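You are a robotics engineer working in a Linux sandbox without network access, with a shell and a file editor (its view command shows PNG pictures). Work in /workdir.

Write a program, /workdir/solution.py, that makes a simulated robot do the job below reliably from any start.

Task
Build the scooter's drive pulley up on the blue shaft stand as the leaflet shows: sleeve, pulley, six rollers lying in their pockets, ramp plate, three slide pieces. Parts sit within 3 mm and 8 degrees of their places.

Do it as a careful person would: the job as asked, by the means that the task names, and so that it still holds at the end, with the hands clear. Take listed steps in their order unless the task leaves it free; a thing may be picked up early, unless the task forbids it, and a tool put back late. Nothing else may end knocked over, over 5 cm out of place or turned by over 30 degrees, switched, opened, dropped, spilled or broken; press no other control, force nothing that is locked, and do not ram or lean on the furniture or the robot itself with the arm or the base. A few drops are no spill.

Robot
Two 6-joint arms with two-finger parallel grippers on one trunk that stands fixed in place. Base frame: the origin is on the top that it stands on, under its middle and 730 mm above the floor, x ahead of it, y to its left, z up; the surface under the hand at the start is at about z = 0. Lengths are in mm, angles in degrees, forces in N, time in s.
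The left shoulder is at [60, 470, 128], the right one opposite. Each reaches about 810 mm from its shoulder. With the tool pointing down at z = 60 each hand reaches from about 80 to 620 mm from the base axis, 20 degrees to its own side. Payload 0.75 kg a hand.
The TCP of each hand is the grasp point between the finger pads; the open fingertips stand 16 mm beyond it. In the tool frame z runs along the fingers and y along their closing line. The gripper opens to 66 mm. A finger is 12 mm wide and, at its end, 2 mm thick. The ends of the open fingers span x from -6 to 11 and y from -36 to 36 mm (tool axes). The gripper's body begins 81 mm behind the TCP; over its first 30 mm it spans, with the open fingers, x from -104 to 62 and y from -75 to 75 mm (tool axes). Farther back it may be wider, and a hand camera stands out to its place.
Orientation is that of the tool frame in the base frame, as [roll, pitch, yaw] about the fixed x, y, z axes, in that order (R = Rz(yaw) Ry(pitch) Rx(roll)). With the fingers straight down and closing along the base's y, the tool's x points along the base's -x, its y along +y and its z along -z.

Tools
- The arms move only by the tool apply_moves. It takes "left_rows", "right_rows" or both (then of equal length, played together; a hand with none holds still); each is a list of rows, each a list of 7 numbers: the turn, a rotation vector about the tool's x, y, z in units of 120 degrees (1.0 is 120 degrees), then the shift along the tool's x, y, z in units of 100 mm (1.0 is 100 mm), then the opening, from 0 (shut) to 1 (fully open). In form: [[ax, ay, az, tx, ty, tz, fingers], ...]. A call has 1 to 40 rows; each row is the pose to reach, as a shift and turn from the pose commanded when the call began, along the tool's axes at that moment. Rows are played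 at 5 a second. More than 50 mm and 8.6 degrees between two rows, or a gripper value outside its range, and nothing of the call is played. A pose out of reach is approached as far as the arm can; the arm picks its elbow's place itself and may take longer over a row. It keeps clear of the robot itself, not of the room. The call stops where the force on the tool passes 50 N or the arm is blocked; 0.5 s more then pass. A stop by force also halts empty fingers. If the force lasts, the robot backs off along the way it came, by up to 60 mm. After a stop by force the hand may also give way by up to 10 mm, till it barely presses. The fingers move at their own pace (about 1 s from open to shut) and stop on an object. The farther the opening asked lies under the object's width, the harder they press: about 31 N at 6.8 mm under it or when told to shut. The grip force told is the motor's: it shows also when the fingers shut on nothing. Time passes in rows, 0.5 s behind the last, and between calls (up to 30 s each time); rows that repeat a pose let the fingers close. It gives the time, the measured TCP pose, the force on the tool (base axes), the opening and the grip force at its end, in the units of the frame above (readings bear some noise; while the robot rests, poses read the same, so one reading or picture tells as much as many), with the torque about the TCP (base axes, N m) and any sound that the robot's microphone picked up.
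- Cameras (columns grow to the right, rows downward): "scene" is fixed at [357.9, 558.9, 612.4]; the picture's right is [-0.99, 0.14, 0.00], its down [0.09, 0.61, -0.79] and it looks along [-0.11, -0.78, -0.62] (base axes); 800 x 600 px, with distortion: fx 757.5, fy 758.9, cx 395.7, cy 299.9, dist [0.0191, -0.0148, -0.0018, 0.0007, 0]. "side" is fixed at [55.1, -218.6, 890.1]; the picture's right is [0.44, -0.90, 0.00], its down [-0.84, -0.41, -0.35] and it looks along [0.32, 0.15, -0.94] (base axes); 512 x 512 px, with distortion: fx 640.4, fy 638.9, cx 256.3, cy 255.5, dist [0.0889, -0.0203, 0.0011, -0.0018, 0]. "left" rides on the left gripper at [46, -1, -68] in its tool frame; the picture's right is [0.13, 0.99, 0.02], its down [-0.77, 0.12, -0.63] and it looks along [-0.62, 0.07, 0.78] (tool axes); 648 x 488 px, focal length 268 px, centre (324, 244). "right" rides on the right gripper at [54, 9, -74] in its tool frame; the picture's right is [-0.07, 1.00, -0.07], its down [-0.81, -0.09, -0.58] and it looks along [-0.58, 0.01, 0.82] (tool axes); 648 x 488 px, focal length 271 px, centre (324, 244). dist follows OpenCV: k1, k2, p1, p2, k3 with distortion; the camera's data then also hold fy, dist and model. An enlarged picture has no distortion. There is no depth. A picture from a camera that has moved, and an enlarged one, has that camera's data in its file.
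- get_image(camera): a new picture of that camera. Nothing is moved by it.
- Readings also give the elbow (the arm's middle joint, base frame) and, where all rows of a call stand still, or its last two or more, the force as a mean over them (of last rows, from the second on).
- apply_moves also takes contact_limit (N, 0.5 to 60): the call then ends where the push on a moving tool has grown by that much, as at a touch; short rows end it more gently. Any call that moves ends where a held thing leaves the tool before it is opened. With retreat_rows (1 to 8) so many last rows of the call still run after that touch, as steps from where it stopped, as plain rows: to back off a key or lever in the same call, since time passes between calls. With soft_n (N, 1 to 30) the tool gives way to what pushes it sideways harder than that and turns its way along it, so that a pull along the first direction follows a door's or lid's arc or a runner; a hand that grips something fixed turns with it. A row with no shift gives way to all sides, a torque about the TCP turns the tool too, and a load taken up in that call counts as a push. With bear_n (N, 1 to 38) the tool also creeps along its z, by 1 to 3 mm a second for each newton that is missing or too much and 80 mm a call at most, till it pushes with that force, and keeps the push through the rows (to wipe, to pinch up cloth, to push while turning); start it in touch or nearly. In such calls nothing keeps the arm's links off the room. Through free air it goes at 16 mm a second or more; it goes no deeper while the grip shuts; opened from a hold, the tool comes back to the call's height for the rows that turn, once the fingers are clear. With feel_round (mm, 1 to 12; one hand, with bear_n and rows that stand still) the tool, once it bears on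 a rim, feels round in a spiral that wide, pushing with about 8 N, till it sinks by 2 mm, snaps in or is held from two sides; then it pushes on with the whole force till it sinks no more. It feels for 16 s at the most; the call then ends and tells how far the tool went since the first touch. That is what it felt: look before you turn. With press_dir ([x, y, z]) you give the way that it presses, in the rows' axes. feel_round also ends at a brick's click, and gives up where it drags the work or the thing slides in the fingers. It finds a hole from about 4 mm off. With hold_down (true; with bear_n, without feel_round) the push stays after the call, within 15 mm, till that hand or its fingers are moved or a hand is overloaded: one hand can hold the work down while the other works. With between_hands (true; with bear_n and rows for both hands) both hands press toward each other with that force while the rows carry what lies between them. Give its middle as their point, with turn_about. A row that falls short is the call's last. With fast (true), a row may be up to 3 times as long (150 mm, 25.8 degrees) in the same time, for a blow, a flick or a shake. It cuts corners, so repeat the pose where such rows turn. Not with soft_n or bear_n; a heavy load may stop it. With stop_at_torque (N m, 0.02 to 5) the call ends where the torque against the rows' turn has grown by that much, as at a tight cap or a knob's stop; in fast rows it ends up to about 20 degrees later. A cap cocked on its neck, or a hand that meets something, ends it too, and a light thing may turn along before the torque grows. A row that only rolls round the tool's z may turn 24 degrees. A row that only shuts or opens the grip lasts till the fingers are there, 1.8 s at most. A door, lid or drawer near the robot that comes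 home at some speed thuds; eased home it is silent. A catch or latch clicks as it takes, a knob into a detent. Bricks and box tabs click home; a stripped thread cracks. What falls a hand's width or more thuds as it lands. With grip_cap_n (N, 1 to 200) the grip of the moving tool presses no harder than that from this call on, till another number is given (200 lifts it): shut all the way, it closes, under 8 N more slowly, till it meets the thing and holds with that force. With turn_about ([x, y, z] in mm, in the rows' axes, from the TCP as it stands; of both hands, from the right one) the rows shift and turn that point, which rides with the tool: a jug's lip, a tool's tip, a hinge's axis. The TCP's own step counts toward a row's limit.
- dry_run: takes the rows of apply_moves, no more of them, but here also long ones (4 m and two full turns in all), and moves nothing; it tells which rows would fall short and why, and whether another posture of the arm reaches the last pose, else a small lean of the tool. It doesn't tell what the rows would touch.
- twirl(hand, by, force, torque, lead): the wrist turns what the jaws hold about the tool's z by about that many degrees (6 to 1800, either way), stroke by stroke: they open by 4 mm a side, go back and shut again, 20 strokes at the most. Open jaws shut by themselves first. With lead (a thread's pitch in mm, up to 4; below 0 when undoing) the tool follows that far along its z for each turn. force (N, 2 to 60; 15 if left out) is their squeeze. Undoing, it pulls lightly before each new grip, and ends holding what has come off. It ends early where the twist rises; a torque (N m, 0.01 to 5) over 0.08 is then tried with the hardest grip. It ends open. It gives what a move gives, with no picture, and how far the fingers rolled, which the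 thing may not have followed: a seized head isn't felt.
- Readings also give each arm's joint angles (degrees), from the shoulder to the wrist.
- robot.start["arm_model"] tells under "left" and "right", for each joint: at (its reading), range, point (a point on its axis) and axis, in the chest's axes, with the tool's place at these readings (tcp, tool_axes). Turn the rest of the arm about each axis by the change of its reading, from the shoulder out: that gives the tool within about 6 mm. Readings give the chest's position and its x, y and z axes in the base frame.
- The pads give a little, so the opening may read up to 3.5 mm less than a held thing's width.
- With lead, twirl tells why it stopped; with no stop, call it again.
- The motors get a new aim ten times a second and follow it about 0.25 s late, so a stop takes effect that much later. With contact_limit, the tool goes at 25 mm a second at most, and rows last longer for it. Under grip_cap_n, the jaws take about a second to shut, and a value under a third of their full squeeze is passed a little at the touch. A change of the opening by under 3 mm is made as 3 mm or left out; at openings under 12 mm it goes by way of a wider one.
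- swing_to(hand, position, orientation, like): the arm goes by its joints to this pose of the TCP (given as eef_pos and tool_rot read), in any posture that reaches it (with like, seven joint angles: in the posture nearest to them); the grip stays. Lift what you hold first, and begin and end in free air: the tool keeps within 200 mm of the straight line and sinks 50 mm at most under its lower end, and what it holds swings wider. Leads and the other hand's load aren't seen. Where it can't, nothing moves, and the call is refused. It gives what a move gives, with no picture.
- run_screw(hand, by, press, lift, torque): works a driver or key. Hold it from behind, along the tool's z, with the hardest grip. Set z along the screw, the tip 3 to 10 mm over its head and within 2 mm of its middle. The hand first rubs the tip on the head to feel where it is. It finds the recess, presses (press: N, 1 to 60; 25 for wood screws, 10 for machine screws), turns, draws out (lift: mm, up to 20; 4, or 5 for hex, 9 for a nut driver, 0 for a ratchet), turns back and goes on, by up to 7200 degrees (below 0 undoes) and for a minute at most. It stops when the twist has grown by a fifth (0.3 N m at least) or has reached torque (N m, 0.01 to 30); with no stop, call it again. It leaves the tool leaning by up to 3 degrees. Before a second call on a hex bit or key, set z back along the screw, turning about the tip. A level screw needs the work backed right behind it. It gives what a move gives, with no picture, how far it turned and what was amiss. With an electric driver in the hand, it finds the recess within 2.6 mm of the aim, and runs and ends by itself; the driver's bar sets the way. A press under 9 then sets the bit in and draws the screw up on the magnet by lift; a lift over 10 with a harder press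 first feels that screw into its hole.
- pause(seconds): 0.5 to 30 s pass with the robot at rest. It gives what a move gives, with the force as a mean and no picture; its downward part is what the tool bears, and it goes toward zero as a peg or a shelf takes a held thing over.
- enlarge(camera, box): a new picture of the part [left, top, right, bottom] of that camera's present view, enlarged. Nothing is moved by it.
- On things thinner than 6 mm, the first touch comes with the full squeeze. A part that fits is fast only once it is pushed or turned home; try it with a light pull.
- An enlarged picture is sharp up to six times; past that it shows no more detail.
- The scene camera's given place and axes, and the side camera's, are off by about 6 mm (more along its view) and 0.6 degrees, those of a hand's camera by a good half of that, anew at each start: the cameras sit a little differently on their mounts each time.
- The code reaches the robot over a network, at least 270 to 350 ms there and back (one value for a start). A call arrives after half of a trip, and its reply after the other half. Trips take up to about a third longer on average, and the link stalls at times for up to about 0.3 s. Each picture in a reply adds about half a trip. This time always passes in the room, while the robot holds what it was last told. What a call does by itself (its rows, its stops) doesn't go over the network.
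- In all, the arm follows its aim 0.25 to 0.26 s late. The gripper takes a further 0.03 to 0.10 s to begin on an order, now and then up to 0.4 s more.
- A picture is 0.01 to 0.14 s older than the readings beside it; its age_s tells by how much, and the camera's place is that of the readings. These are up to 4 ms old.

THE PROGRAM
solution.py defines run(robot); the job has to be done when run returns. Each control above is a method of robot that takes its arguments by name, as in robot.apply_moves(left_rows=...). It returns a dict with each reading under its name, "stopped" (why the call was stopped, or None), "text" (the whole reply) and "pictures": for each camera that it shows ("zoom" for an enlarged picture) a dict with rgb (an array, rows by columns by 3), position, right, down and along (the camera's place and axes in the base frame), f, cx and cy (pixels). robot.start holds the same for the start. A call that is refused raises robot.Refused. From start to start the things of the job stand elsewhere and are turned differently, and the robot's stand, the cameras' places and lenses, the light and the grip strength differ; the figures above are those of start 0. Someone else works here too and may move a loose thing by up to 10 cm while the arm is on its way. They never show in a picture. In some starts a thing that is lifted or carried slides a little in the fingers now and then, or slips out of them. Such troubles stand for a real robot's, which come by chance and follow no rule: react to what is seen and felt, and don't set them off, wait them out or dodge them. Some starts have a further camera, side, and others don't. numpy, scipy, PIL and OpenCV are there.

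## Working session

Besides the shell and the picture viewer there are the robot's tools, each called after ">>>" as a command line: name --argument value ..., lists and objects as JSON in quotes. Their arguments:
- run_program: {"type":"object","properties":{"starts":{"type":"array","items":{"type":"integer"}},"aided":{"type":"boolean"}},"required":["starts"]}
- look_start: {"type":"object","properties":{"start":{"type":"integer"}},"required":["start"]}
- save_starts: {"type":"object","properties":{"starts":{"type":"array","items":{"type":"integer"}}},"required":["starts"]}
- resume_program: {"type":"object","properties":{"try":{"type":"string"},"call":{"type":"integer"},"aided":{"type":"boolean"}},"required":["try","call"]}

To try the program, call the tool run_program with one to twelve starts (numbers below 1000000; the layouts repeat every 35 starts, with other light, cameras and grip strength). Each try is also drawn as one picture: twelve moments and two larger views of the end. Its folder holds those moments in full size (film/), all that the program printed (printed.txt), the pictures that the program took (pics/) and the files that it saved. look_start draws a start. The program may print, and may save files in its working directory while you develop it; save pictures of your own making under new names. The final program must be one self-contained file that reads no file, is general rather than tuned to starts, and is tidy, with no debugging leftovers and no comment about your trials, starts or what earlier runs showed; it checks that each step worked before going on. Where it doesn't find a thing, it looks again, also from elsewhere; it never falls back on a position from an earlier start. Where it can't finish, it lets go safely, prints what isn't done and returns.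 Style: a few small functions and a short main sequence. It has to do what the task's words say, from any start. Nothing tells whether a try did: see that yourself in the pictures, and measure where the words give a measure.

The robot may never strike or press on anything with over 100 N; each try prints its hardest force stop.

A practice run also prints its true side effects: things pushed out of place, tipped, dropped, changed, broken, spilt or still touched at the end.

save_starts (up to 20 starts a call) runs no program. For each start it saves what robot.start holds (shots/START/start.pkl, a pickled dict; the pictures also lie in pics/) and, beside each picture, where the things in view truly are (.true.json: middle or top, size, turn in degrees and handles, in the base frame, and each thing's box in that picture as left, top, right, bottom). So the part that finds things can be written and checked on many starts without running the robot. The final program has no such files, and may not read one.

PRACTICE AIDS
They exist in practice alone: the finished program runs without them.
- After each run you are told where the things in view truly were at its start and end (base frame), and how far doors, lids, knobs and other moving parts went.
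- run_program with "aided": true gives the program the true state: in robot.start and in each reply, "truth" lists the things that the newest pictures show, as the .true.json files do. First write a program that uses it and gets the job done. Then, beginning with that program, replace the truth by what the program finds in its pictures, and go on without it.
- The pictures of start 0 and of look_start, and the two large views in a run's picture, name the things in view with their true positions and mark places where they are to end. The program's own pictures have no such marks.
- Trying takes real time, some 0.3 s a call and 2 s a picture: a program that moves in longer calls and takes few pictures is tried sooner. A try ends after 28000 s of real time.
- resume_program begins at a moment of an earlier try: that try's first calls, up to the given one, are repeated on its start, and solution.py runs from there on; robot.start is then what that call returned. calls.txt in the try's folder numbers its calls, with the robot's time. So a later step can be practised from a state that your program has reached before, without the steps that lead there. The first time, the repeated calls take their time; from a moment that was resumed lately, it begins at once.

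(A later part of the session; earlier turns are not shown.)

```bash
cd /workdir && cat mk.sh && wc -l src/*.py t/dbg.py && cat src/a_base.py src/b_shapes.py
```

```text
cd /workdir; cat src/[a-y]_*.py $1 > solution.py; python3 -c "import ast;ast.parse(open('solution.py').read())"; wc -l solution.py; date
   82 src/a_base.py
  226 src/b_shapes.py
  133 src/c_vision.py
   68 src/d_find.py
  135 src/e_arm.py
   90 src/f_bench.py
  128 src/g_calib.py
   99 src/h_plan.py
  157 src/i_handle.py
   94 src/j_job.py
   68 t/dbg.py
 1280 total
"""Builds the scooter's drive pulley on the blue shaft stand.

The parts are found by fitting edge models to the hand cameras' pictures. The same fits
calibrate the soft arms, tell how a part sits in the fingers, and check each step.
Lengths are in mm, angles in degrees; poses are 4x4 matrices in the base frame.
"""
import collections
import contextlib
import functools
import itertools

import cv2
import numpy as np
from scipy.optimize import least_squares
from scipy.spatial.transform import Rotation

X, Y, Z = np.eye(3)
TIP = np.array([2.3, 0, 16.8])    # the middle between the fingertips, in the tool frame
OPEN = 66                         # the fingers' full opening
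BOARD = 8                         # how far the board's top is over the table
STAND_OFF = 48                    # from how far back a hand looks at what it is about to take


class Trouble(Exception):
    """A step did not work out."""


# ---------------------------------------------------------------- poses

def pose(at=(0, 0, 0), turn=(0, 0, 0)):
    """The pose at a point, turned by a rotation vector or a rotation matrix."""
    T = np.eye(4)
    T[:3, :3] = turn if np.ndim(turn) == 2 else cv2.Rodrigues(np.radians(np.array(turn, float)))[0]
    T[:3, 3] = at
    return T


def inverse(T):
    return pose(-T[:3, :3].T @ T[:3, 3], T[:3, :3].T)


def apply(T, points):
    return np.asarray(points) @ T[:3, :3].T + T[:3, 3]


def nudged(T, shift=(0, 0, 0), turn=(0, 0, 0)):
    """T shifted, and turned about its own origin, in the outer axes."""
    return pose(T[:3, 3] + shift, pose(turn=turn)[:3, :3] @ T[:3, :3])


def gap(A, B):
    """The shift and turn (six numbers) that nudge A onto B."""
    return np.r_[B[:3, 3] - A[:3, 3], Rotation.from_matrix(B[:3, :3] @ A[:3, :3].T).as_rotvec(degrees=True)]


def length(v):
    return np.linalg.norm(v, axis=-1)


def unit(v):
    return v / (length(v)[..., None] + 1e-12)


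def heading(v):
    return np.degrees(np.arctan2(v[1], v[0]))


def angle(a, b):
    return np.degrees(np.arccos(np.clip(unit(a) @ unit(b), -1, 1)))


def swing(a, b):
    """The shortest turn from direction a to direction b."""
    return unit(np.cross(a, b) + 1e-9 * X) * angle(a, b)


def grid(*axes):
    return np.array(list(itertools.product(*axes)), float)


def span(reach, step):
    return np.arange(-reach, reach + step / 2, step)


# ---------------------------------------------------------------- shapes of the parts

def ring(r, z, count=48, start=0, end=360):
    """A circle or arc about the z axis, as short edge pieces."""
    a = np.radians(np.linspace(start, end, count + 1))
    p = np.c_[r * np.cos(a), r * np.sin(a), np.full(count + 1, z)]
    return np.stack([p[:-1], p[1:]], 1)


def line(*corners, count=4):
    """Straight edges from corner to corner, as short edge pieces."""
    p = np.array([np.linspace(a, b, count + 2) for a, b in zip(corners, corners[1:])])
    p = (p[:, 1:] + p[:, :-1]) / 2
    return np.stack([p[:, :-1], p[:, 1:]], 2).reshape(-1, 2, 3)


def mirrored(*edges):
    return np.vstack([*edges, np.vstack(edges) * [1, -1, 1]])


def around(count, first, *edges):
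    return np.vstack([apply(pose(turn=Z * (first + 360 * k / count)), np.vstack(edges)) for k in range(count)])


def sector(p, count=1, first=0):
    """Radius, distance from the nearest of some evenly spread spokes, and height of points."""
    r, pitch = np.hypot(p[..., 0], p[..., 1]), 2 * np.pi / count
    a = (np.arctan2(p[..., 1], p[..., 0]) - np.radians(first) + pitch / 2) % pitch - pitch / 2
    return r, abs(r * np.sin(a)), p[..., 2]


class Shape:
    """Edges and solid of a part in its own frame, at nominal size."""
    scale = 1.0        # all parts share one size factor, which the calibration measures
    cylinders = ()     # radius, bottom and top of round walls, whose outlines depend on the view
    period = 0         # the part looks the same after this turn about z; 0 if round
    two_ended = False  # it also looks the same upside down
    rests = (Z,)       # what points up when it lies on the bench, the usual way first
    grips = ()         # closing axis, width, middle, and how far past it the fingertips may go; the best first

    def tint(red, green, blue):
        """A mix of the colours that is higher on the part than on wood."""
        return -np.log(np.maximum(red - 0.7 * blue, 0) + 8)

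    @classmethod
    def turned(cls, T, turn):
        """A pose turned about the part's centre, in the part's axes."""
        centre = Z * cls.height * cls.scale / 2
        return T @ pose(centre, turn) @ pose(-centre)

    @classmethod
    def alike(cls, T):
        """The poses in which the part looks as it does at T."""
        ends = [T, cls.turned(T, X * 180)][:1 + cls.two_ended]
        return [end @ pose(turn=Z * yaw) for end in ends for yaw in range(0, 360, cls.period or 15)]

    @classmethod
    def lying(cls, spot, rests=None, step=15):
        """The part in all the ways in which it can rest over a spot."""
        parts = []
        for up in rests or cls.rests:
            turn = (cls.period or 1) if abs(up[2]) == 1 else 180 if cls.two_ended else 360
            for yaw in np.arange(0, turn, step):
                T = pose(turn=Z * yaw) @ pose(turn=swing(up, Z)) @ pose(-Z * cls.height * cls.scale / 2)
                parts.append(Part(cls, nudged(T, spot - Z * Part(cls, T).outline()[:, 2].min())))
        return parts


class Stand(Shape):
    radius, height = 62, 64
    edges = np.vstack([ring(62, 0.5), ring(61, 9.7, 72), ring(7, 61.5, 24), ring(4.5, 64, 24)])
    cylinders = [(7, 30, 61)]

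    def solid(p):
        r, _, z = sector(p)
        return (z > 0) & ((r < 61.8) & (z < 9) | (r < 6.9) & (z < np.minimum(64, 68.4 - r)))

    def tint(red, green, blue):
        return np.log((blue + 8) / (np.maximum(red, green) + 8))


class Sleeve(Shape):
    radius, height, two_ended, rests = 12, 36, True, (Z, X)
    edges = np.vstack([ring(r, 18 + end * z, 32) for r, z in ((12, 16.85), (7.3, 17.2)) for end in (1, -1)])
    rim = np.vstack([ring(12, 34.85, 24), ring(7.5, 35.2, 24)])
    cylinders = [(12, 1, 35)]
    grips = [(Y, 24, 26 * Z, [6])]

    def solid(p):
        r, _, z = sector(p)
        return (abs(z - 18) < np.minimum(17.9, 28.7 - r)) & (r > 7.35) & (r < 11.9)


class Pulley(Shape):
    radius, height, period = 57.5, 44, 120
    rim = np.vstack([ring(52.8, 42.4, 72), ring(50.25, 42.15, 72)])
    edges = np.vstack([rim, ring(57.25, 12.15), ring(12.2, 34.8, 24), ring(17.7, 34.5, 24),
                       around(3, 0, mirrored(line([42, 1.8, 26], [42, 1.8, 44], [50, 1.8, 44], count=6))),
                       around(6, 30, mirrored(line([20, 9.8, 22.7], [46, 9.8, 22.7])))])
    cylinders = [(53, 12.3, 42.7)]
    grips = [(Y, 37.2, 28 * Z, [8])]

    def solid(p):
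        (r, off_pocket, z), off_rib = sector(p, 6, 30), sector(p, 3)[1]
        top = np.select([r < 12.35, r < 18.6, r > 57.5, r > 53, r > 50, (off_rib < 1.8) & (r > 42), off_pocket > 9],
                        [-1, 34.2, -1, 12, 42, 43.7, 21.7], np.interp(r, [33.5, 50], [13, 24.3]))
        return (z < top) & (z > np.interp(r, [18, 57.5], [0, 10]))


class Roller(Shape):
    radius, height, two_ended, rests = 9.75, 15, True, (X, Z)
    edges = np.vstack([ring(r, 7.5 + end * z, count) for r, z, count in ((9.3, 7.05, 36), (6.35, 7.7, 16), (3.2, 7.7, 12))
                       for end in (1, -1)])
    cylinders = [(9.8, 0.5, 14.5)]
    grips = [(Z, 15, 7.5 * Z, [3.5]), (Y, 19.5, 7.5 * Z, [5, 1.5])]

    def solid(p):
        r, _, z = sector(p)
        return (r < 9.3) & (abs(z - 7.5) < 7.05)

    def tint(red, green, blue):
        return np.log((red + 8) / (green + 8))


class Plate(Shape):
    radius, height, period = 48.5, 13, 120
    edges = np.vstack([around(3, 0, ring(48.5, z, 20, 9, 111), line([47.9, 7.5, z], [36.6, 7.5, z], [36.6, -7.5, z],
                                                                 [47.9, -7.5, z], count=6)) for z in (0, 3)]
                      + [ring(7.35, 13, 20), ring(14, 13, 20), ring(15, 3, 20)])
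    rim = np.vstack([ring(48.5, 2), ring(7.35, 13, 16), ring(14.5, 12.5, 16)])
    cylinders = [(15, 3, 12)]
    grips = [(axis, 30, 8.5 * Z, [4, 2.5]) for axis in ring(1, 0, 4, 0, 60)[:, 0]]

    def solid(p):
        r, off_notch, z = sector(p, 3)
        return (z > 0) & (r > 7.35) & (r < 48.5) & (z < np.where(r < 15, 12.3, 3)) & ((r < 36.6) | (off_notch > 7.5))


def slotted_block(back, front, half, slot, bottom, top):
    """The edges of a slide piece's head or leg."""
    outline = [(back, 0), (back, half), (front, half), (front, slot), (0, slot), (0, 0)]
    return mirrored(*[line(*[(*c, z) for c in outline], count=3) for z in (bottom, top)],
                    *[line((*c, bottom), (*c, top)) for c in outline[1:-1]])


class Slide(Shape):
    radius, height, period = 12.5, 23, 360
    rests = (Z, -Z, -X, unit(8 * X + Z), unit(8 * Y + Z), unit(Z - 8 * Y))
    edges = np.vstack([slotted_block(-7.3, 7.3, 9.75, 2.75, 13.15, 22.8),
                       slotted_block(-3.9, 7.15, 6.45, 2.9, 0.45, 13.15)])
    grips = [(Y, 20, 18.5 * Z - 1.5 * X, [4, 2.5, 0]), (X, 15, 18 * Z, [4.5, 1]), (Z, 23, 11.5 * Z + X, [3])]

    def solid(p):
        x, y, z = p[..., 0], abs(p[..., 1]), p[..., 2]
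        block = np.where(z > 13, (x > -7.5) & (y < 10), (x > -4) & (y < 6.8))
        return block & (x < 7.5) & ((x < 0) | (y > 2.6)) & (z > 0) & (z < 23)


class Leaflet(Shape):
    """The leaning front of the leaflet's tent, from the middle of its lower edge."""
    scale, radius, height = 1.0, 2, 265
    edges = mirrored(line([0, 0, 0], [0, 210, 0], [135, 210, 265], count=25))

    def solid(p):
        return np.zeros(p.shape[:-1], bool)

    def distance(p):
        return np.max([p @ [-0.891, 0, 0.454], abs(p[..., 1]) - 210, p[..., 2] - 265], 0)


@functools.cache
def finger(width, margin=0):
    """Points on one finger in the tool frame, with a margin on all sides but the pad's."""
    return np.array([[x, width / 2 + y, TIP[2] - rise + margin * (rise == 0)]
                     for rise in (0, 3, 6, 10, 15, 20, 26, 33, 42, 55, 75)
                     for x in np.linspace(-2.6 - 0.36 * rise - margin, 7.2 + 0.33 * rise + margin, 4)
                     for y in (0.1 * rise, 2.3 + 0.44 * rise + margin)])


class Fingers(Leaflet):
    """The outline of the fully open fingers, in the tool frame."""
    edges = mirrored(line([13.7, 49, -15.2], [7.2, 35.1, 16.8], count=24),
                     line([7.2, 32.85, 16.8], [-2.6, 32.85, 16.8], [-14.15, 36.1, -15.2], count=16))


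class Part:
    """A shape at a pose."""

    def __init__(self, shape, T):
        self.shape, self.T = shape, T

    @property
    def centre(self):
        return apply(self.T, Z * self.shape.height * self.shape.scale / 2)

    def outline(self):
        return apply(self.T, np.vstack([np.zeros(3), self.shape.edges.mean(1)]) * self.shape.scale)

    def surroundings(self, margin):
        return (self.outline()[:, None] + margin * np.vstack([np.eye(3), -np.eye(3)])).reshape(-1, 3)

    def misfit(self, T):
        """How far, in mm and degrees, the part is from lying at a pose."""
        tilt = angle(self.T[:3, 2], T[:3, 2])
        if self.shape.period:
            tilt = min(length(gap(self.T, same)[3:]) for same in self.shape.alike(T))
        return length(self.centre - Part(self.shape, T).centre), min(tilt, 180 - tilt) if self.shape.two_ended else tilt

    def contains(self, points):
        return self.shape.solid(apply(inverse(self.T), points) / self.shape.scale)

    def edges_seen_from(self, eye, others=()):
        """The edge pieces, in the part's frame, that neither the part itself nor others hide."""
        own = apply(inverse(self.T), eye) / self.shape.scale
        edges = [self.shape.edges]
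        for r, bottom, top in self.shape.cylinders:
            spread = np.degrees(np.arccos(r / max(r, length(own[:2]))))
            for turn in (heading(own) - spread, heading(own) + spread):
                edges.append(around(1, turn, line([r, 0, bottom], [r, 0, top], count=10)))
        edges = np.vstack(edges) * self.shape.scale
        middles = apply(self.T, edges.mean(1))
        steps = np.r_[0.7:6:0.5, 6:min(75, 3 * self.shape.radius):1.2]
        rays = middles[:, None] + unit(eye - middles)[:, None] * steps[:, None]
        return edges[~np.any([part.contains(rays).any(1) for part in (self, *others)], 0)]
```

```bash
cd /workdir && cat src/c_vision.py src/d_find.py src/e_arm.py
```

```text
# ---------------------------------------------------------------- fitting shapes to pictures

class View:
    """A picture, the pose of its camera, and a mask of what the hand hides in it."""

    def __init__(self, rgb, f, middle, T, free=None):
        self.rgb, self.f, self.middle, self.T, self.eye = rgb, f, middle, T, T[:3, 3]
        self.tone = cv2.GaussianBlur(16 * np.sqrt(self.rgb.astype(np.float32) + 4), (0, 0), 0.9)
        self.free = np.ones(self.rgb.shape[:2], np.float32) if free is None else free
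        dx, dy = (cv2.Sobel(self.tone, -1, k, 1 - k) / 8 for k in (1, 0))
        power = (dx * dx + dy * dy).sum(2)
        self.grain = max(0.8, float(np.sqrt(np.percentile(power, 35))))
        self.slant = np.dstack([(dx * dx - dy * dy).sum(2), 2 * (dx * dy).sum(2)])
        self.slant /= (power + (4 * self.grain) ** 2)[..., None]
        self.soft_slant = cv2.GaussianBlur(self.slant, (0, 0), 0.7) * self.free[..., None]

    def reduced(self, point, detail):
        """A smaller copy, with so many pixels to the mm at a point."""
        k = min(1, detail * length(point - self.eye) / self.f)
        rgb, free = (cv2.resize(image, None, fx=k, fy=k, interpolation=cv2.INTER_AREA) for image in (self.rgb, self.free))
        return View(rgb, self.f * k, (self.middle + 0.5) * k - 0.5, self.T, free)

    def pixels(self, points):
        p = apply(inverse(self.T), points)
        return self.middle + self.f * p[..., :2] / np.maximum(p[..., 2:], 1)

    def point(self, pixel, z):
        """Where the ray through a pixel comes to a height."""
        ray = self.T[:3, :3] @ np.r_[(pixel - self.middle) / self.f, 1]
        return self.eye + ray * (z - self.eye[2]) / min(ray[2], -1e-3)

    def hide(self, points):
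        hull = cv2.convexHull(self.pixels(np.reshape(points, (-1, 3))).round().astype(np.int32))
        cv2.fillConvexPoly(self.free, hull, 0)
        cv2.polylines(self.free, [hull], True, 0, 5)
        self.soft_slant *= self.free[..., None]

    def shows(self, pixels):
        return sample(self.free, pixels) > 0.99

    def trace(self, edges):
        """The middles of edge pieces in the picture, and their normals."""
        ends = self.pixels(edges)
        return ends.mean(-2), unit(ends[..., 1, :] - ends[..., 0, :])[..., ::-1] * [-1, 1]

    def edge_offsets(self, spots, normals, reach):
        """How far along its normal each spot is from a likely edge; nan where there is none."""
        steps = np.arange(-reach - 2, reach + 3)
        across = spots[:, None] + normals[:, None] * steps[:, None]
        tone = np.mean([sample(self.tone, across + k * normals[:, None, ::-1] * [1, -1]) for k in (-1.5, 0, 1.5)], 0)
        slope = length(tone[:, 2:] - tone[:, :-2]) / 2
        before, peak, after = slope[:, :-2], slope[:, 1:-1], slope[:, 2:]
        found = (peak > before) & (peak >= after) & (peak > 1.8 * self.grain)
        found &= self.shows(across[:, 2:-2])
        offsets = steps[2:-2] + found * (before - after) / np.minimum(before - 2 * peak + after, -1e-6) / 2
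        best = (found * np.sqrt(peak) * np.exp(-1.4 * (offsets / reach) ** 2)).argmax(1)
        return np.where(found, offsets, np.nan)[np.arange(len(spots)), best]


def sample(image, pixels):
    """The image's values at an array of pixels; 0 outside it."""
    count = pixels.size // 2
    padded = np.resize(np.float32(pixels), (count // 256 + 1, 256, 2))
    values = cv2.remap(image, padded, None, cv2.INTER_LINEAR).reshape(-1, *image.shape[2:])
    return values[:count].reshape(pixels.shape[:-1] + image.shape[2:])


def doubled(normals):
    """Directions at twice their angle, so that opposite ones agree."""
    return np.stack([normals[..., 0] ** 2 - normals[..., 1] ** 2, 2 * normals[..., 0] * normals[..., 1]], -1)


def certainty(shift, turn, axes=np.eye(3)):
    """The information matrix of a pose with these spreads along and about some axes."""
    both = np.kron(np.eye(2), axes)
    return both @ np.diag(np.r_[np.ones(3) * shift, np.ones(3) * turn] ** -2.0) @ both.T


def agreement(view, edges, shifts):
    """For each shift of some edges, how well the picture's edges run along them."""
    scores = []
    for some in np.array_split(shifts, len(shifts) // 1000 + 1):
        spots, normals = view.trace(edges + some[:, None, None])
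        scores.append((sample(view.soft_slant, spots) * doubled(normals)).sum(2).mean(1))
    return np.concatenate(scores)


def refine(stages, guess, prior, others):
    """The guess with its edges drawn onto those of a view, in ever finer stages; it has a score up to 1."""
    fit = Part(guess.shape, guess.T)
    for view in stages:
        edges = fit.edges_seen_from(view.eye, others)
        for reach in (4, 4, 3, 3, 2, 2):
            spots, normals = view.trace(apply(fit.T, edges))
            offsets = np.nan_to_num(view.edge_offsets(spots, normals, reach), nan=1e3)
            weights = view.shows(spots) * 150 / (len(edges) + 50) / reach ** 2 / (1 + (2 * offsets / reach) ** 2) ** 2
            moved = [view.pixels(apply(nudged(fit.T, e[:3], e[3:]), edges)).mean(1) for e in np.eye(6) * 0.01]
            slopes = ((np.array(moved) - spots) * normals).sum(2) / 0.01
            fit.information = slopes * weights @ slopes.T + prior
            change = np.linalg.solve(fit.information, slopes * weights @ offsets + prior @ gap(fit.T, guess.T))
            fit.T = nudged(fit.T, change[:3], change[3:])
    scores = []
    for view in stages[-2:]:
        spots, normals = view.trace(apply(fit.T, edges))
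        along = (sample(view.slant, spots) * doubled(normals)).sum(1)[view.shows(spots)]
        scores.append(along.sum() / max(len(along), 30))
    fit.score = np.mean(scores)
    return fit


def fused(fits):
    """One part out of its fits in several views, whose cameras are each a little off."""
    weights = [np.linalg.inv(np.linalg.inv(fit.information) + 0.25 * np.eye(6)) for fit in fits]
    change = np.linalg.solve(sum(weights), sum(w @ gap(fits[-1].T, fit.T) for w, fit in zip(weights, fits)))
    part = Part(fits[0].shape, nudged(fits[-1].T, change[:3], change[3:]))
    part.score, part.fits = np.mean([fit.score for fit in fits]), fits
    return part


def locate(views, guesses, shifts, prior, others=(), keep=3):
    """The best fit that grows out of any of the guesses, each tried at many shifts."""
    details = (1.4, 2.6, 4.5) if guesses[0].shape.radius < 20 else (1, 2, 4)
    stages = [[view.reduced(guesses[0].centre, detail) for detail in details] for view in views]
    ranked = []
    for guess in guesses:
        scores = np.array([agreement(view, apply(guess.T, guess.edges_seen_from(view.eye, others)), shifts)
                           for view, *_ in stages])
        ranked.append((scores.max(1).sum(), [Part(guess.shape, nudged(guess.T, s)) for s in shifts[scores.argmax(1)]]))
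    ranked.sort(key=lambda entry: -entry[0])
    fits = [fused([refine(*pair, prior, others) for pair in zip(stages, starts)]) for _, starts in ranked[:keep]]
    return max(fits, key=lambda fit: fit.score)


# ---------------------------------------------------------------- finding things in pictures

def peaks(cells, values, least, apart, count):
    """The cells with the highest values, some way apart."""
    found, values = [], values.copy()
    while len(found) < count and len(values) and values.max() > least:
        found.append(cells[values.argmax()])
        values[length(cells - found[-1]) < apart] = least
    return found


def standing_out(view, shape, cells):
    """How much more of a shape's tint there is at each cell than on most of a ring round it."""
    tint = shape.tint(*cv2.split(cv2.GaussianBlur(view.rgb.astype(np.float32), (0, 0), 1)))
    inner, outer = (view.pixels(cells[:, None] + ring(r, 0, 12)[:, 0]) for r in (0.45 * shape.radius, shape.radius + 9))
    around_it = np.where(view.shows(outer), sample(tint, outer), 9)
    return (sample(tint, inner).mean(1) - np.percentile(around_it, 65, axis=1)) * view.shows(inner).all(1)


def find_leaflet(views, beyond):
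    """The leaflet, as the white panel whose lower edge and sides stand out most beyond a point."""
    inside, outside = (mirrored(line([0, 0, 0], [0, half, 0], [68, half, 132], count=15)).mean(1) + lift
                       for half, lift in ((203, [2, 0, 4]), (217, [-4, 0, 0])))
    whites = [np.log(cv2.GaussianBlur(view.rgb.min(2).astype(np.float32), (0, 0), 1.5) + 10) for view in views]

    def contrast(T):
        steps = []
        for view, white in zip(views, whites):
            a, b = view.pixels(apply(T, [inside, outside]))
            steps.append(np.clip(sample(white, a) - sample(white, b), -0.3, 1) * view.shows(a) * view.shows(b))
        return np.sum(steps)

    T = pose(beyond + 170 * X)
    for xs, ys, yaws in ((span(110, 4), [0], span(14, 2)), ([0], span(120, 6), [0]), (span(6, 1), [0], span(3, 0.5))):
        T = max((T @ pose([x, y, 0], Z * yaw) for x, y, yaw in grid(xs, ys, yaws)), key=contrast)
    return Part(Leaflet, T) if contrast(T) > 10 else None


def candidates(view, shape, cells):
    """Spots on the bench where a view seems to show a shape."""
    spots = []
    if hasattr(shape, 'rim'):
        spots += peaks(cells, agreement(view, shape.rim[::2] * Shape.scale, cells), 0.22, shape.radius, 2)
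    if shape.radius < 20:
        spots += peaks(cells, standing_out(view, shape, cells + 11 * Z), 0.22, 15, 8)
    return spots


def find_parts(views, shape, count, cells):
    """Up to so many parts of a shape, on the board or on the table beside it."""
    fits = []
    for view in views:
        seen = cells[view.shows(view.pixels(cells)) & (unit(view.eye - cells)[:, 2] > 0.72)]
        for spot in candidates(view, shape, seen) if len(seen) else []:
            guesses = shape.lying(spot, step=20 if shape.radius < 20 else 5)
            fits.append(locate([view], guesses, grid(span(6, 1.5), span(6, 1.5), [0, -BOARD]), certainty([4, 4, 1], 2)))
            fits[-1].rank = fits[-1].score + 0.5 * (unit(view.eye - spot)[2] - 0.9)
    if shape in (Roller, Slide):
        for fit in fits:
            contrasts = sorted(standing_out(view, shape, fit.centre + grid(span(4, 2), span(4, 2), [0])).max() for view in views)
            fit.rank += min(0.6, np.mean(contrasts[-2:])) - 0.4
    parts = []
    for fit in sorted(fits, key=lambda fit: -fit.rank):
        if fit.rank > 0.42 and all(length((fit.centre - part.centre)[:2]) > 15 for part in parts):
            parts.append(fit)
    return parts[:count]


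# ---------------------------------------------------------------- arms

UPPER_ARM, FOREARM, WRIST, CRANK = 305.94, 300.0, 199.8, 11.31
JOINT_RANGE = np.array([[-170, -50, 30, -120, 12, -171], [170, 67, 165, 120, 123, 171]])
FRICTION = np.array([0.26, 0.66, 0.4, 0.18, 0.05, 0.25])  # how far each moving joint trails its aim
RUN_UP = np.array([0.5, 0.5, 0.8, 0.9, 0.9, 1.0])         # a joint's travel before it runs smoothly
HAND_BODY = np.vstack([grid([-25, 35], [-75, -40, 0, 40, 75], [-81, -111]),
                       grid([-108, -60], [-25, 25], [-95, -145]), grid([40, 66], [-22, 22], [-62, -88]),
                       grid([-35, 35], [-35, 35], [-200])])


def eased(*stops, pace=1.0):
    """A smooth path of joint angles through some stops, in steps that fit in a row."""
    stops = np.array(stops)
    steps = abs(np.diff(stops, axis=0))
    rows = np.r_[0, np.maximum(steps @ [11, 11, 8, 3.5, 3.5, 0] / 36, steps.sum(1) / 6.5).cumsum()] / pace
    done = (1 - np.cos(np.linspace(0, np.pi, int(1.3 * rows[-1]) + 3)[1:])) / 2
    return np.array([np.interp(done * rows[-1], rows, joint) for joint in stops.T]).T


class Arm:
    """One arm with its gripper and camera. Joint angles and poses are the true, calibrated ones."""

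    def __init__(self, robot, side):
        self.robot, self.side = robot, side
        self.shoulder = np.array([60, 470 if side == 'left' else -470, 128])
        self.offsets = np.zeros(6)                        # true joint angles less those read
        self.sag = np.array([0, 0.25, 0.2, 0, 0.1, 0])    # read joint angles less their aims
        self.held = None                                  # the part in the fingers, in the tool frame
        self.read(robot.start)
        self.aim, self.opening = self.motors, OPEN
        camera = robot.start['pictures'][side]
        axes = Rotation.from_matrix(np.transpose([camera[k] for k in ('right', 'down', 'along')])).as_matrix()
        self.mount = inverse(self.T) @ pose(camera['position'], axes)
        self.f, self.size = camera['f'], np.array(camera['rgb'].shape[1::-1])

    @property
    def q(self):
        return self.motors + self.offsets

    @property
    def T(self):
        return self.forward(self.q)

    def forward(self, q):
        elbow = pose(self.shoulder, Z * q[0]) @ pose(turn=Y * (q[1] + CRANK)) @ pose(Z * UPPER_ARM, Y * (q[2] - CRANK))
        return elbow @ pose(Z * FOREARM, Z * q[3]) @ pose(turn=Y * q[4]) @ pose(Z * WRIST, Z * q[5])

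    def joints(self, T):
        wrist = T[:3, 3] - WRIST * T[:3, 2] - self.shoulder
        bend = np.arccos(np.clip((wrist @ wrist - UPPER_ARM ** 2 - FOREARM ** 2) / (2 * UPPER_ARM * FOREARM), -1, 1))
        stoop = angle(wrist, Z) - heading([UPPER_ARM + FOREARM * np.cos(bend), FOREARM * np.sin(bend)])
        q = [heading(wrist), stoop - CRANK, np.degrees(bend) + CRANK]
        R = (inverse(pose(turn=Z * q[0]) @ pose(turn=Y * (q[1] + q[2]))) @ T)[:3, :3]
        return np.array(q + [heading(R[:, 2]), angle(R[:, 2], Z), heading([-R[2, 0], R[2, 1]])])

    def slack(self, T):
        """How many degrees the tightest joint has to spare at a pose; below 0 if out of reach."""
        motors = self.joints(T) - self.offsets
        return min((motors - JOINT_RANGE[0]).min(), (JOINT_RANGE[1] - motors).min())

    def read(self, reply):
        turn = Rotation.from_euler('xyz', reply[self.side + '_tool_rot'], degrees=True).as_matrix()
        self.motors = self.joints(pose(reply[self.side + '_eef_pos'], turn))
        self.width = reply[self.side + '_gripper_width']

    def send(self, aims):
        """Plays aims for the motors. Tells whether they ran to their end."""
        steps = []
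        for a, b in zip([self.aim, *aims], aims):
            step = gap(self.forward(a), self.forward(b))
            steps += list(np.linspace(a, b, int(max(length(step[:3]) / 45, length(step[3:]) / 8.2)) + 2)[1:])
        for some in np.array_split(steps, (len(steps) + 39) // 40):
            moves = [gap(np.eye(4), inverse(self.forward(self.aim)) @ self.forward(aim)) for aim in some]
            rows = [np.r_[move[3:] / 120, move[:3] / 100, self.opening / OPEN].tolist() for move in moves]
            reply = self.robot.apply_moves(**{self.side + '_rows': rows})
            self.read(reply)
            self.aim = self.motors - self.sag if reply['stopped'] else some[-1]
            if reply['stopped']:
                return False
        return True

    def drive(self, path, free=True):
        """Follows joint angles, aiming ahead by the friction. In free air it learns the sag."""
        at, way, aims = self.q, np.zeros(6), []
        aim = np.clip(self.aim, self.motors - self.sag - FRICTION, self.motors - self.sag + FRICTION)
        for q in path:
            moving = abs(q - at) > 0.03
            way, at = np.where(moving, np.sign(q - at), way), np.where(moving, q, at)
            aim = np.where(moving, q - self.offsets - self.sag + way * FRICTION, aim)
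            aims.append(aim)
        if not self.send(aims + [aim]):
            raise Trouble('a move was stopped')
        if free:
            self.sag = self.sag + 0.75 * abs(way) * np.clip(self.q - at, -1.5, 1.5)

    def straight(self, A, B):
        """Joint angles along the straight way between two poses."""
        step = gap(A, B)
        shares = np.linspace(0, 1, int(length(step) / 10) + 2)
        return [self.joints(nudged(A, share * step[:3], share * step[3:])) for share in shares]

    def slide_to(self, T, pace=0.6, free=True):
        self.drive(eased(*self.straight(self.T, T), pace=pace), free)

    def arrive(self, T, side, free=True):
        """Comes to a pose from one side, with a run-up for each joint so that it ends repeatably."""
        start = nudged(T, side)
        last = self.straight(start, T)
        back = last[0] - np.where(last[-1] < last[0] - 0.03, -RUN_UP, RUN_UP)
        self.drive([*eased(*self.straight(self.T, start), back, pace=0.7), *eased(back, *last, pace=0.4)], free)

    def grip(self, opening):
        self.opening = min(opening, OPEN)
        self.send([self.aim] * 2)

    def view(self, picture):
        middle = np.array([picture['cx'], picture['cy']]) - 0.5
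        view = View(picture['rgb'], picture['f'], middle, self.T @ self.mount)
        for side in (1, -1):
            view.hide(apply(self.T, finger(self.width) * [1, side, 1]))
        return view

    def look(self, points=None):
        """A new view from the hand's camera, enlarged to some points if they are given."""
        if points is None:
            return self.view(self.robot.get_image(camera=self.side)['pictures'][self.side])
        p = apply(inverse(self.T @ self.mount), points)
        pixels = np.clip(self.size / 2 + self.f * p[:, :2] / np.maximum(p[:, 2:], 1), 0, self.size)
        half = self.size / 2 * max(1 / 6, *(np.ptp(pixels, axis=0) / self.size))
        middle = np.clip((pixels.min(0) + pixels.max(0)) / 2, half, self.size - half)
        box = np.r_[middle - half, middle + half].round().astype(int).tolist()
        return self.view(self.robot.enlarge(camera=self.side, box=box)['pictures']['zoom'])
```

```bash
cd /workdir && cat src/f_bench.py src/g_calib.py src/h_plan.py
```

```text
# ---------------------------------------------------------------- the bench: free room and ways through it

class Room:
    """The free space over the bench, with each part taken for a round column."""

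    def __init__(self, bench, but=None):
        self.level, self.leaflet = bench.level, bench.leaflet
        self.parts = [part for part in bench.loose + bench.assembly() if part is not but]
        self.middles = np.reshape([part.centre[:2] for part in self.parts], (-1, 2))
        self.radii = np.array([length((part.outline() - part.centre)[:, :2]).max() for part in self.parts])
        self.tops = np.array([part.outline()[:, 2].max() for part in self.parts])

    def from_leaflet(self, points):
        return Leaflet.distance(apply(inverse(self.leaflet.T), points)).min() if self.leaflet else np.inf

    def from_parts(self, points):
        return np.maximum(length(points[:, None, :2] - self.middles) - self.radii, points[:, 2:] - self.tops).min(0)

    def around(self, points):
        return min(points[:, 2].min() - self.level, self.from_leaflet(points), *self.from_parts(points))

    def for_hand(self, arm, T):
        load = [arm.held.outline()[::4]] if arm.held else []
        return self.around(apply(T, np.vstack([HAND_BODY, mirrored(finger(arm.opening)), *load])))

    def touches(self, points):
        return any(part.contains(points).any() for part, apart in zip(self.parts, self.from_parts(points)) if apart < 1)


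class Bench:
    """Both arms, and what is known of the things before them."""

    def __init__(self, robot):
        self.arms = [Arm(robot, 'left'), Arm(robot, 'right')]
        self.working = None
        self.stand = self.leaflet = None
        self.loose = []      # parts that lie about
        self.spots = []      # flat, empty spots that both hands reach, the best first
        self.built = []      # parts on the stand, posed in the stand's frame

    @property
    def level(self):
        """The height of the board's top."""
        return self.stand.T[2, 3] if self.stand else 0

    def assembly(self):
        return [self.stand] + [Part(p.shape, self.stand.T @ p.T) for p in self.built] if self.stand else []

    def travel(self, arm, T):
        """Takes a hand through free air to a pose, with the other one out of its way."""
        if self.working is not arm:
            self.park(self.arms[arm is self.arms[0]])
            self.working = arm
        self.swing(arm, arm.joints(T))

    def park(self, arm):
        self.swing(arm, np.r_[-12 * np.sign(arm.shoulder[1]), -5, 85, 0, 95, arm.q[5]])

    def swing(self, arm, goal):
        """Goes to joint angles, raised at the shoulder on the way as far as is needed."""
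        ends, room = np.array([arm.q, goal]), Room(self)
        wanted = min(22, *[room.for_hand(arm, arm.forward(q)) - 2 for q in ends])
        paths = [eased(ends[0], *(ends - [0, lift, 0, 0, 0, 0]), goal) for lift in (0, 3, 6, 10, 15, 22, 30)]
        arm.drive(max(paths, key=lambda path: min(wanted, *[room.for_hand(arm, arm.forward(q)) for q in path])))

    def viewpoints(self, arm, point, distance, margin=15):
        """Poses of a hand from which its camera sees a point clear of the fingers."""
        eye, room = arm.mount[:3, 3], Room(self)
        seen = pose(-eye - distance * unit(TIP + 24 * X - eye))
        poses = [pose(point, Z * yaw) @ pose(turn=Y * (180 + lean)) @ seen
                 for yaw, lean in grid(range(0, 360, 20), span(40, 10))]
        return [T for T in poses if arm.slack(T) > 1 and room.for_hand(arm, T) > margin]

    def visit(self, point, distance, arms=None, apart_from=None):
        """Brings a camera over a point, or beside an earlier line of sight. Gives that arm."""
        def effort(arm, T):
            sight = apply(T, arm.mount[:3, 3]) - point
            aside = 0 if apart_from is None else 3 * max(0, 35 - angle(sight, apart_from - point))
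            return angle(sight, Z) + aside + abs(arm.joints(T) - arm.q).sum() / 8 + 15 * (arm is not self.working)

        for arm in self.arms:
            arm.opening = arm.opening if arm.held else OPEN
        choices = [(arm, T) for arm in arms or self.arms for T in self.viewpoints(arm, point, distance)]
        if not choices:
            raise Trouble('no camera can get there')
        arm, T = min(choices, key=lambda choice: effort(*choice))
        self.travel(arm, T)
        return arm


# ---------------------------------------------------------------- calibration and survey

def sight_stand(view, near):
    """The stand's pose in a view whose camera may be several degrees off."""
    rough = locate([view], [Part(Stand, pose(near))], grid(span(40, 2), span(40, 2), span(16, 8)), certainty(10, 4))
    tilted = [Part(Stand, pose(apply(rough.T, Z * 9), [*tilt, 0]) @ pose(Z * -9)) for tilt in grid(span(8, 2), span(8, 2))]
    return locate([view], tilted, grid(span(1, 1), span(1, 1), span(3, 3)), certainty(10, 4))


def find_stand(bench):
    """Looks over the bench for the blue stand. Gives the view that shows it."""
    cells = grid(np.arange(100, 480, 4), span(280, 4), [bench.level])
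    for x, y in ((270, 0), (270, 140), (270, -140), (170, 0), (350, 0)):
        view = bench.visit(np.array([x, y, bench.level]), 330).look()
        for spot in peaks(cells, standing_out(view, Stand, cells + 10 * Z), 0.2, 80, 2):
            stand = sight_stand(view, spot)
            if stand.score > 0.55 and angle(stand.T[:3, 2], Z) < 12:
                bench.stand = Part(Stand, pose([*stand.T[:2, 3], bench.level]))
                return view
    raise Trouble('the stand is not to be seen')


def varied_postures(bench, arm, count):
    """Joint angles, as unlike each other as can be, from which a camera sees the stand."""
    centre = bench.stand.centre - 12 * Z
    qs = np.array([arm.joints(T) for T in bench.viewpoints(arm, centre, 200, 35)
                   if angle(apply(T, arm.mount[:3, 3]) - centre, Z) < 33])
    if len(qs) < count:
        raise Trouble('the stand is out of reach')
    chosen = [qs[qs[:, 5].argmin()]]
    while len(chosen) < count:
        chosen.append(qs[np.min([length((qs - q) * [3, 3, 3, 3, 3, 1]) for q in chosen], 0).argmax()])
    return sorted(chosen, key=lambda q: -q[5] * arm.q[5])


def sight_from_all_sides(bench, arm):
    """The stand, with the motors' angles, from several postures, and the fingertips, all in the camera's frame."""
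    sightings, pictures = [], []
    for q in varied_postures(bench, arm, 5):
        bench.travel(arm, arm.forward(q))
        view = arm.look()
        stand = sight_stand(view, bench.stand.T[:3, 3])
        pictures.append(view.rgb)
        if stand.score > 0.55:
            sightings.append((arm.motors, inverse(view.T) @ stand.T))
    still = View(np.mean(pictures, 0), view.f, view.middle, arm.mount)
    fingers = locate([still], [Part(Fingers, pose())], grid(span(11, 1), span(11, 1), span(12, 2)), certainty(10, 0.3))
    return sightings, apply(inverse(arm.mount) @ fingers.T, TIP)


def solve_calibration(bench, seen_by_arms):
    """Finds the joint offsets, camera mounts, size factor and stand's place that explain all sightings."""
    def misfit(x):
        terms = [x[24:25] / 5]
        for arm, own, (sightings, tips) in zip(bench.arms, x[:24].reshape(2, 12), seen_by_arms):
            mount = nudged(arm.mount, own[6:9], own[9:])
            terms += [own / np.r_[1.5, 0.8, 0.8, 3, 3, 3, 4, 4, 4, 0.35, 0.35, 0.35],
                      (apply(mount, tips) - TIP) / 0.3]
            for motors, seen in sightings:
                T = arm.forward(motors + own[:6]) @ mount @ pose(seen[:3, 3] * (1 + x[24] / 100), seen[:3, :3])
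                terms += [(apply(T, Z * 10) - Z * 10 - x[25:]) / [0.4, 0.4, 0.6], T[:2, 2] / 0.006]
        return np.concatenate(terms)

    x = least_squares(misfit, np.r_[np.zeros(25), bench.stand.T[:3, 3]]).x
    result = least_squares(misfit, x, loss='cauchy', f_scale=2)
    return result.x, np.mean(abs(result.fun) < 4)


def calibrate(bench, pictures):
    """Finds the stand and the leaflet, and calibrates both arms on the stand."""
    views = [arm.view(pictures[arm.side]) for arm in bench.arms]
    for _ in range(3):
        views.append(find_stand(bench))
        bench.leaflet = find_leaflet(views, bench.stand.T[:3, 3] - BOARD * Z)
        seen_by_arms = [sight_from_all_sides(bench, arm) for arm in bench.arms]
        x, agreeing = solve_calibration(bench, seen_by_arms)
        if agreeing > 0.92 and all(len(sightings) > 3 for sightings, _ in seen_by_arms):
            for arm, own in zip(bench.arms, x[:24].reshape(2, 12)):
                arm.offsets, arm.mount = own[:6], nudged(arm.mount, own[6:9], own[9:])
            Shape.scale, bench.stand.T = 1 + x[24] / 100, pose(x[25:])
            return
    raise Trouble('the views of the stand do not agree')


def cover(bench, cells, start):
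    """Views that between them show nearly all of some cells of the bench from above."""
    views, halo = [], np.vstack([ring(22, 0, 6)[:, 0], 36 * Z])
    for arm in sorted(bench.arms, key=lambda arm: arm is not bench.working):
        while len(mine := cells[cells[:, 1] * arm.shoulder[1] > 0]) > 6:
            crowd = (length(mine[:, None] - mine) < 115).sum(1)
            target = mine[np.argsort(-crowd + length(mine - start) / 25)[0]]
            cells = cells[length(cells - target) > 45]
            with contextlib.suppress(Trouble):
                views.append(bench.visit(target, 280, [arm]).look())
                shown = views[-1].shows(views[-1].pixels(cells[:, None] + halo)).all(1)
                cells = cells[~shown | (unit(views[-1].eye - cells)[:, 2] < 0.76)]
    return views


def flat_spots(views, cells):
    """The cells in the order of how plain their surroundings look."""
    roughness = np.zeros(len(cells))
    for view in views:
        pixels = view.pixels(cells[:, None] + grid(span(24, 1.5), span(24, 1.5), [0]))
        shown = view.shows(pixels).all(1) & (unit(view.eye - cells)[:, 2] > 0.7)
        roughness = np.maximum(roughness, shown * np.percentile(length(sample(view.soft_slant, pixels)), 98, axis=1))
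    return cells[np.argsort(np.where(roughness > 0, roughness, 2) + length(cells - 130 * X) / 1000)]


def survey(bench, wanted, wider=0):
    """Finds the leaflet, so many loose parts of each shape, and spots on which to set a part down."""
    foot = bench.stand.T[:3, 3]

    def cells(step):
        spots = grid(np.arange(100 - wider / 4, 550 + wider / 2, step), foot[1] + span(280 + wider, step), foot[2:])
        return spots[apply(inverse(bench.leaflet.T), spots)[:, 0] < wider / 2] if bench.leaflet else spots

    views = cover(bench, cells(20), foot + wider * X)
    bench.leaflet = find_leaflet(views, foot - BOARD * Z) or bench.leaflet
    bench.loose, known = [], [bench.leaflet] * bool(bench.leaflet) + bench.assembly()
    for shape in (Pulley, Plate, Roller, Sleeve, Slide):
        for view, part in itertools.product(views, known):
            view.hide(part.outline())
        known = find_parts(views, shape, wanted[shape], cells(2)) if wanted[shape] else []
        bench.loose += known
    bench.spots = flat_spots(views, grid(np.arange(120, 400, 15), span(75, 15), foot[2:]))


# ---------------------------------------------------------------- choosing a hand and a grip

Hold = collections.namedtuple('Hold', 'T width cost fitting')    # the tool in a part's frame
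Stance = collections.namedtuple('Stance', 'cost T opening')      # a part's pose as a hold takes it or leaves it
Move = collections.namedtuple('Move', 'cost arm hold start end final')


@functools.cache
def holds(shape):
    """All the ways of holding a shape. Only those across its first grip's width can fit it."""
    found = []
    for axis, width, middle, depths in shape.grips:
        turns = [0] if axis is Z and not shape.period else range(0, 360, 10)
        for sign, turn, depth in itertools.product((1, -1), turns, depths):
            T = pose(middle * Shape.scale, swing(Y, sign * axis)) @ pose(turn=Y * turn) @ pose(Z * depth - TIP)
            found.append(Hold(T, width * Shape.scale, 0.4 * (depths[0] - depth), width == shape.grips[0][1]))
    return found


def lookout(bench, held, T):
    """The pose near T from which the camera sees the stand past the held part."""
    ahead = unit(T[:3, 0] * [1, 1, 0])
    to_stand = (bench.stand.centre - apply(T, held.centre)) @ ahead
    back = max(0, (-10 if held.shape in (Roller, Slide) else held.shape.radius + 22) - to_stand)
    return nudged(T, Z * (bench.level + Stand.height + 12 - apply(T, held.outline())[:, 2].min()) - back * ahead)


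def tightness(room, T, width, floor):
    """How nearly a hand at T, open a little more than a width, touches anything; and that opening."""
    body = room.around(apply(T, HAND_BODY))
    choices = []
    for spare in (12, 7):
        fingers = [apply(T, mirrored(finger(width + spare, margin))) for margin in (0, 1.2, 3)]
        gaps = np.array([body - 4, room.from_leaflet(fingers[0]) - 2, 3 * (fingers[0][:, 2].min() - floor)])
        if gaps.min() > 0:
            scrapes = sum(cost for cost, points in zip((8, 1.5, 0.5), fingers) if room.touches(points))
            choices.append((scrapes + np.maximum(0, 1.5 - gaps / 4).sum() + (12 - spare) / 10, width + spare))
        if body < 4 or choices and choices[0][0] <= 0.5:
            break
    return min(choices, default=(np.inf, 0))


def stances(bench, room, shape, poses, fitting=False):
    """For each arm and hold, the easiest stance at a part that lies in one of some poses."""
    best = {}
    floor = Part(shape, poses[0]).outline()[:, 2].min()
    for same, (index, hold) in itertools.product([T for P in poses for T in shape.alike(P)], enumerate(holds(shape))):
        T = same @ hold.T
        if T[2, 2] > -0.55 or abs(T[2, 1]) > 0.5 or fitting and not hold.fitting:
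            continue
        before = lookout(bench, Part(shape, inverse(hold.T)), T) if fitting else T @ pose(-STAND_OFF * Z)
        over = nudged(T, Z * max(20, before[2, 3] - T[2, 3]) if fitting else 20 * Z)
        slacks = {arm: min(map(arm.slack, (before, over))) for arm in bench.arms if arm.slack(T) > 2}
        if max(slacks.values(), default=0) < 2 or room.around(apply(before, HAND_BODY)) < 6:
            continue
        cost, opening = tightness(room, T, hold.width, floor)
        cost += (angle(T[:3, 2], -Z) / 25) ** 2 + 10 * T[2, 1] ** 2 + hold.cost / 2
        if fitting:
            cost += length((before - T)[:2, 3]) / 25 * (shape in (Roller, Slide))
        for arm, slack in slacks.items():
            stance = Stance(cost + max(0, 1.5 - slack / 6), same, opening)
            if slack >= 2 and stance.cost < best.get((arm, index), [np.inf])[0]:
                best[arm, index] = stance
    return best


def easiest(shape, starts, ends, extra=0, final=False):
    """The easiest move between two sets of stances."""
    moves = [Move(starts[key].cost + ends[key].cost + extra, key[0], holds(shape)[key[1]], starts[key], ends[key], final)
             for key in starts if key in ends]
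    return min(moves, key=lambda move: move.cost, default=Move(np.inf, *[None] * 5))


def free_spot(bench, room):
    return max(bench.spots, key=lambda spot: min(45, *room.from_parts(spot[None])))


def plan(bench, part, seats, regrip):
    """The next move that brings a part to one of the seats: straight there, or to a spot for another grip or hand."""
    shape, room = part.shape, Room(bench, part)
    here = stances(bench, Room(bench), shape, [part.T])
    there = stances(bench, room, shape, [bench.stand.T @ seat for seat in seats], fitting=True)
    best = easiest(shape, here, there, final=True)
    for rests in (shape.rests[:1], shape.rests):
        if not here or not there or best.cost < regrip + sum(min(s.cost for s in end.values()) for end in (here, there)):
            break
        stops = [stances(bench, room, shape, [rest.T]) for rest in shape.lying(free_spot(bench, room), rests, 30)]
        onward = [easiest(shape, stop, there, regrip).cost for stop in stops]
        for _ in range(2 * (len(rests) > 1)):
            onward = [min(own, *[easiest(shape, stop, other, cost + regrip).cost for other, cost in zip(stops, onward)])
                      for stop, own in zip(stops, onward)]
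        best = min(best, *[easiest(shape, here, *pair) for pair in zip(stops, onward)], key=lambda move: move.cost)
        if best.cost < 2 * regrip + 8:
            break
    if not best.arm:
        raise Trouble('no hand can take it and fit it')
    return best
```

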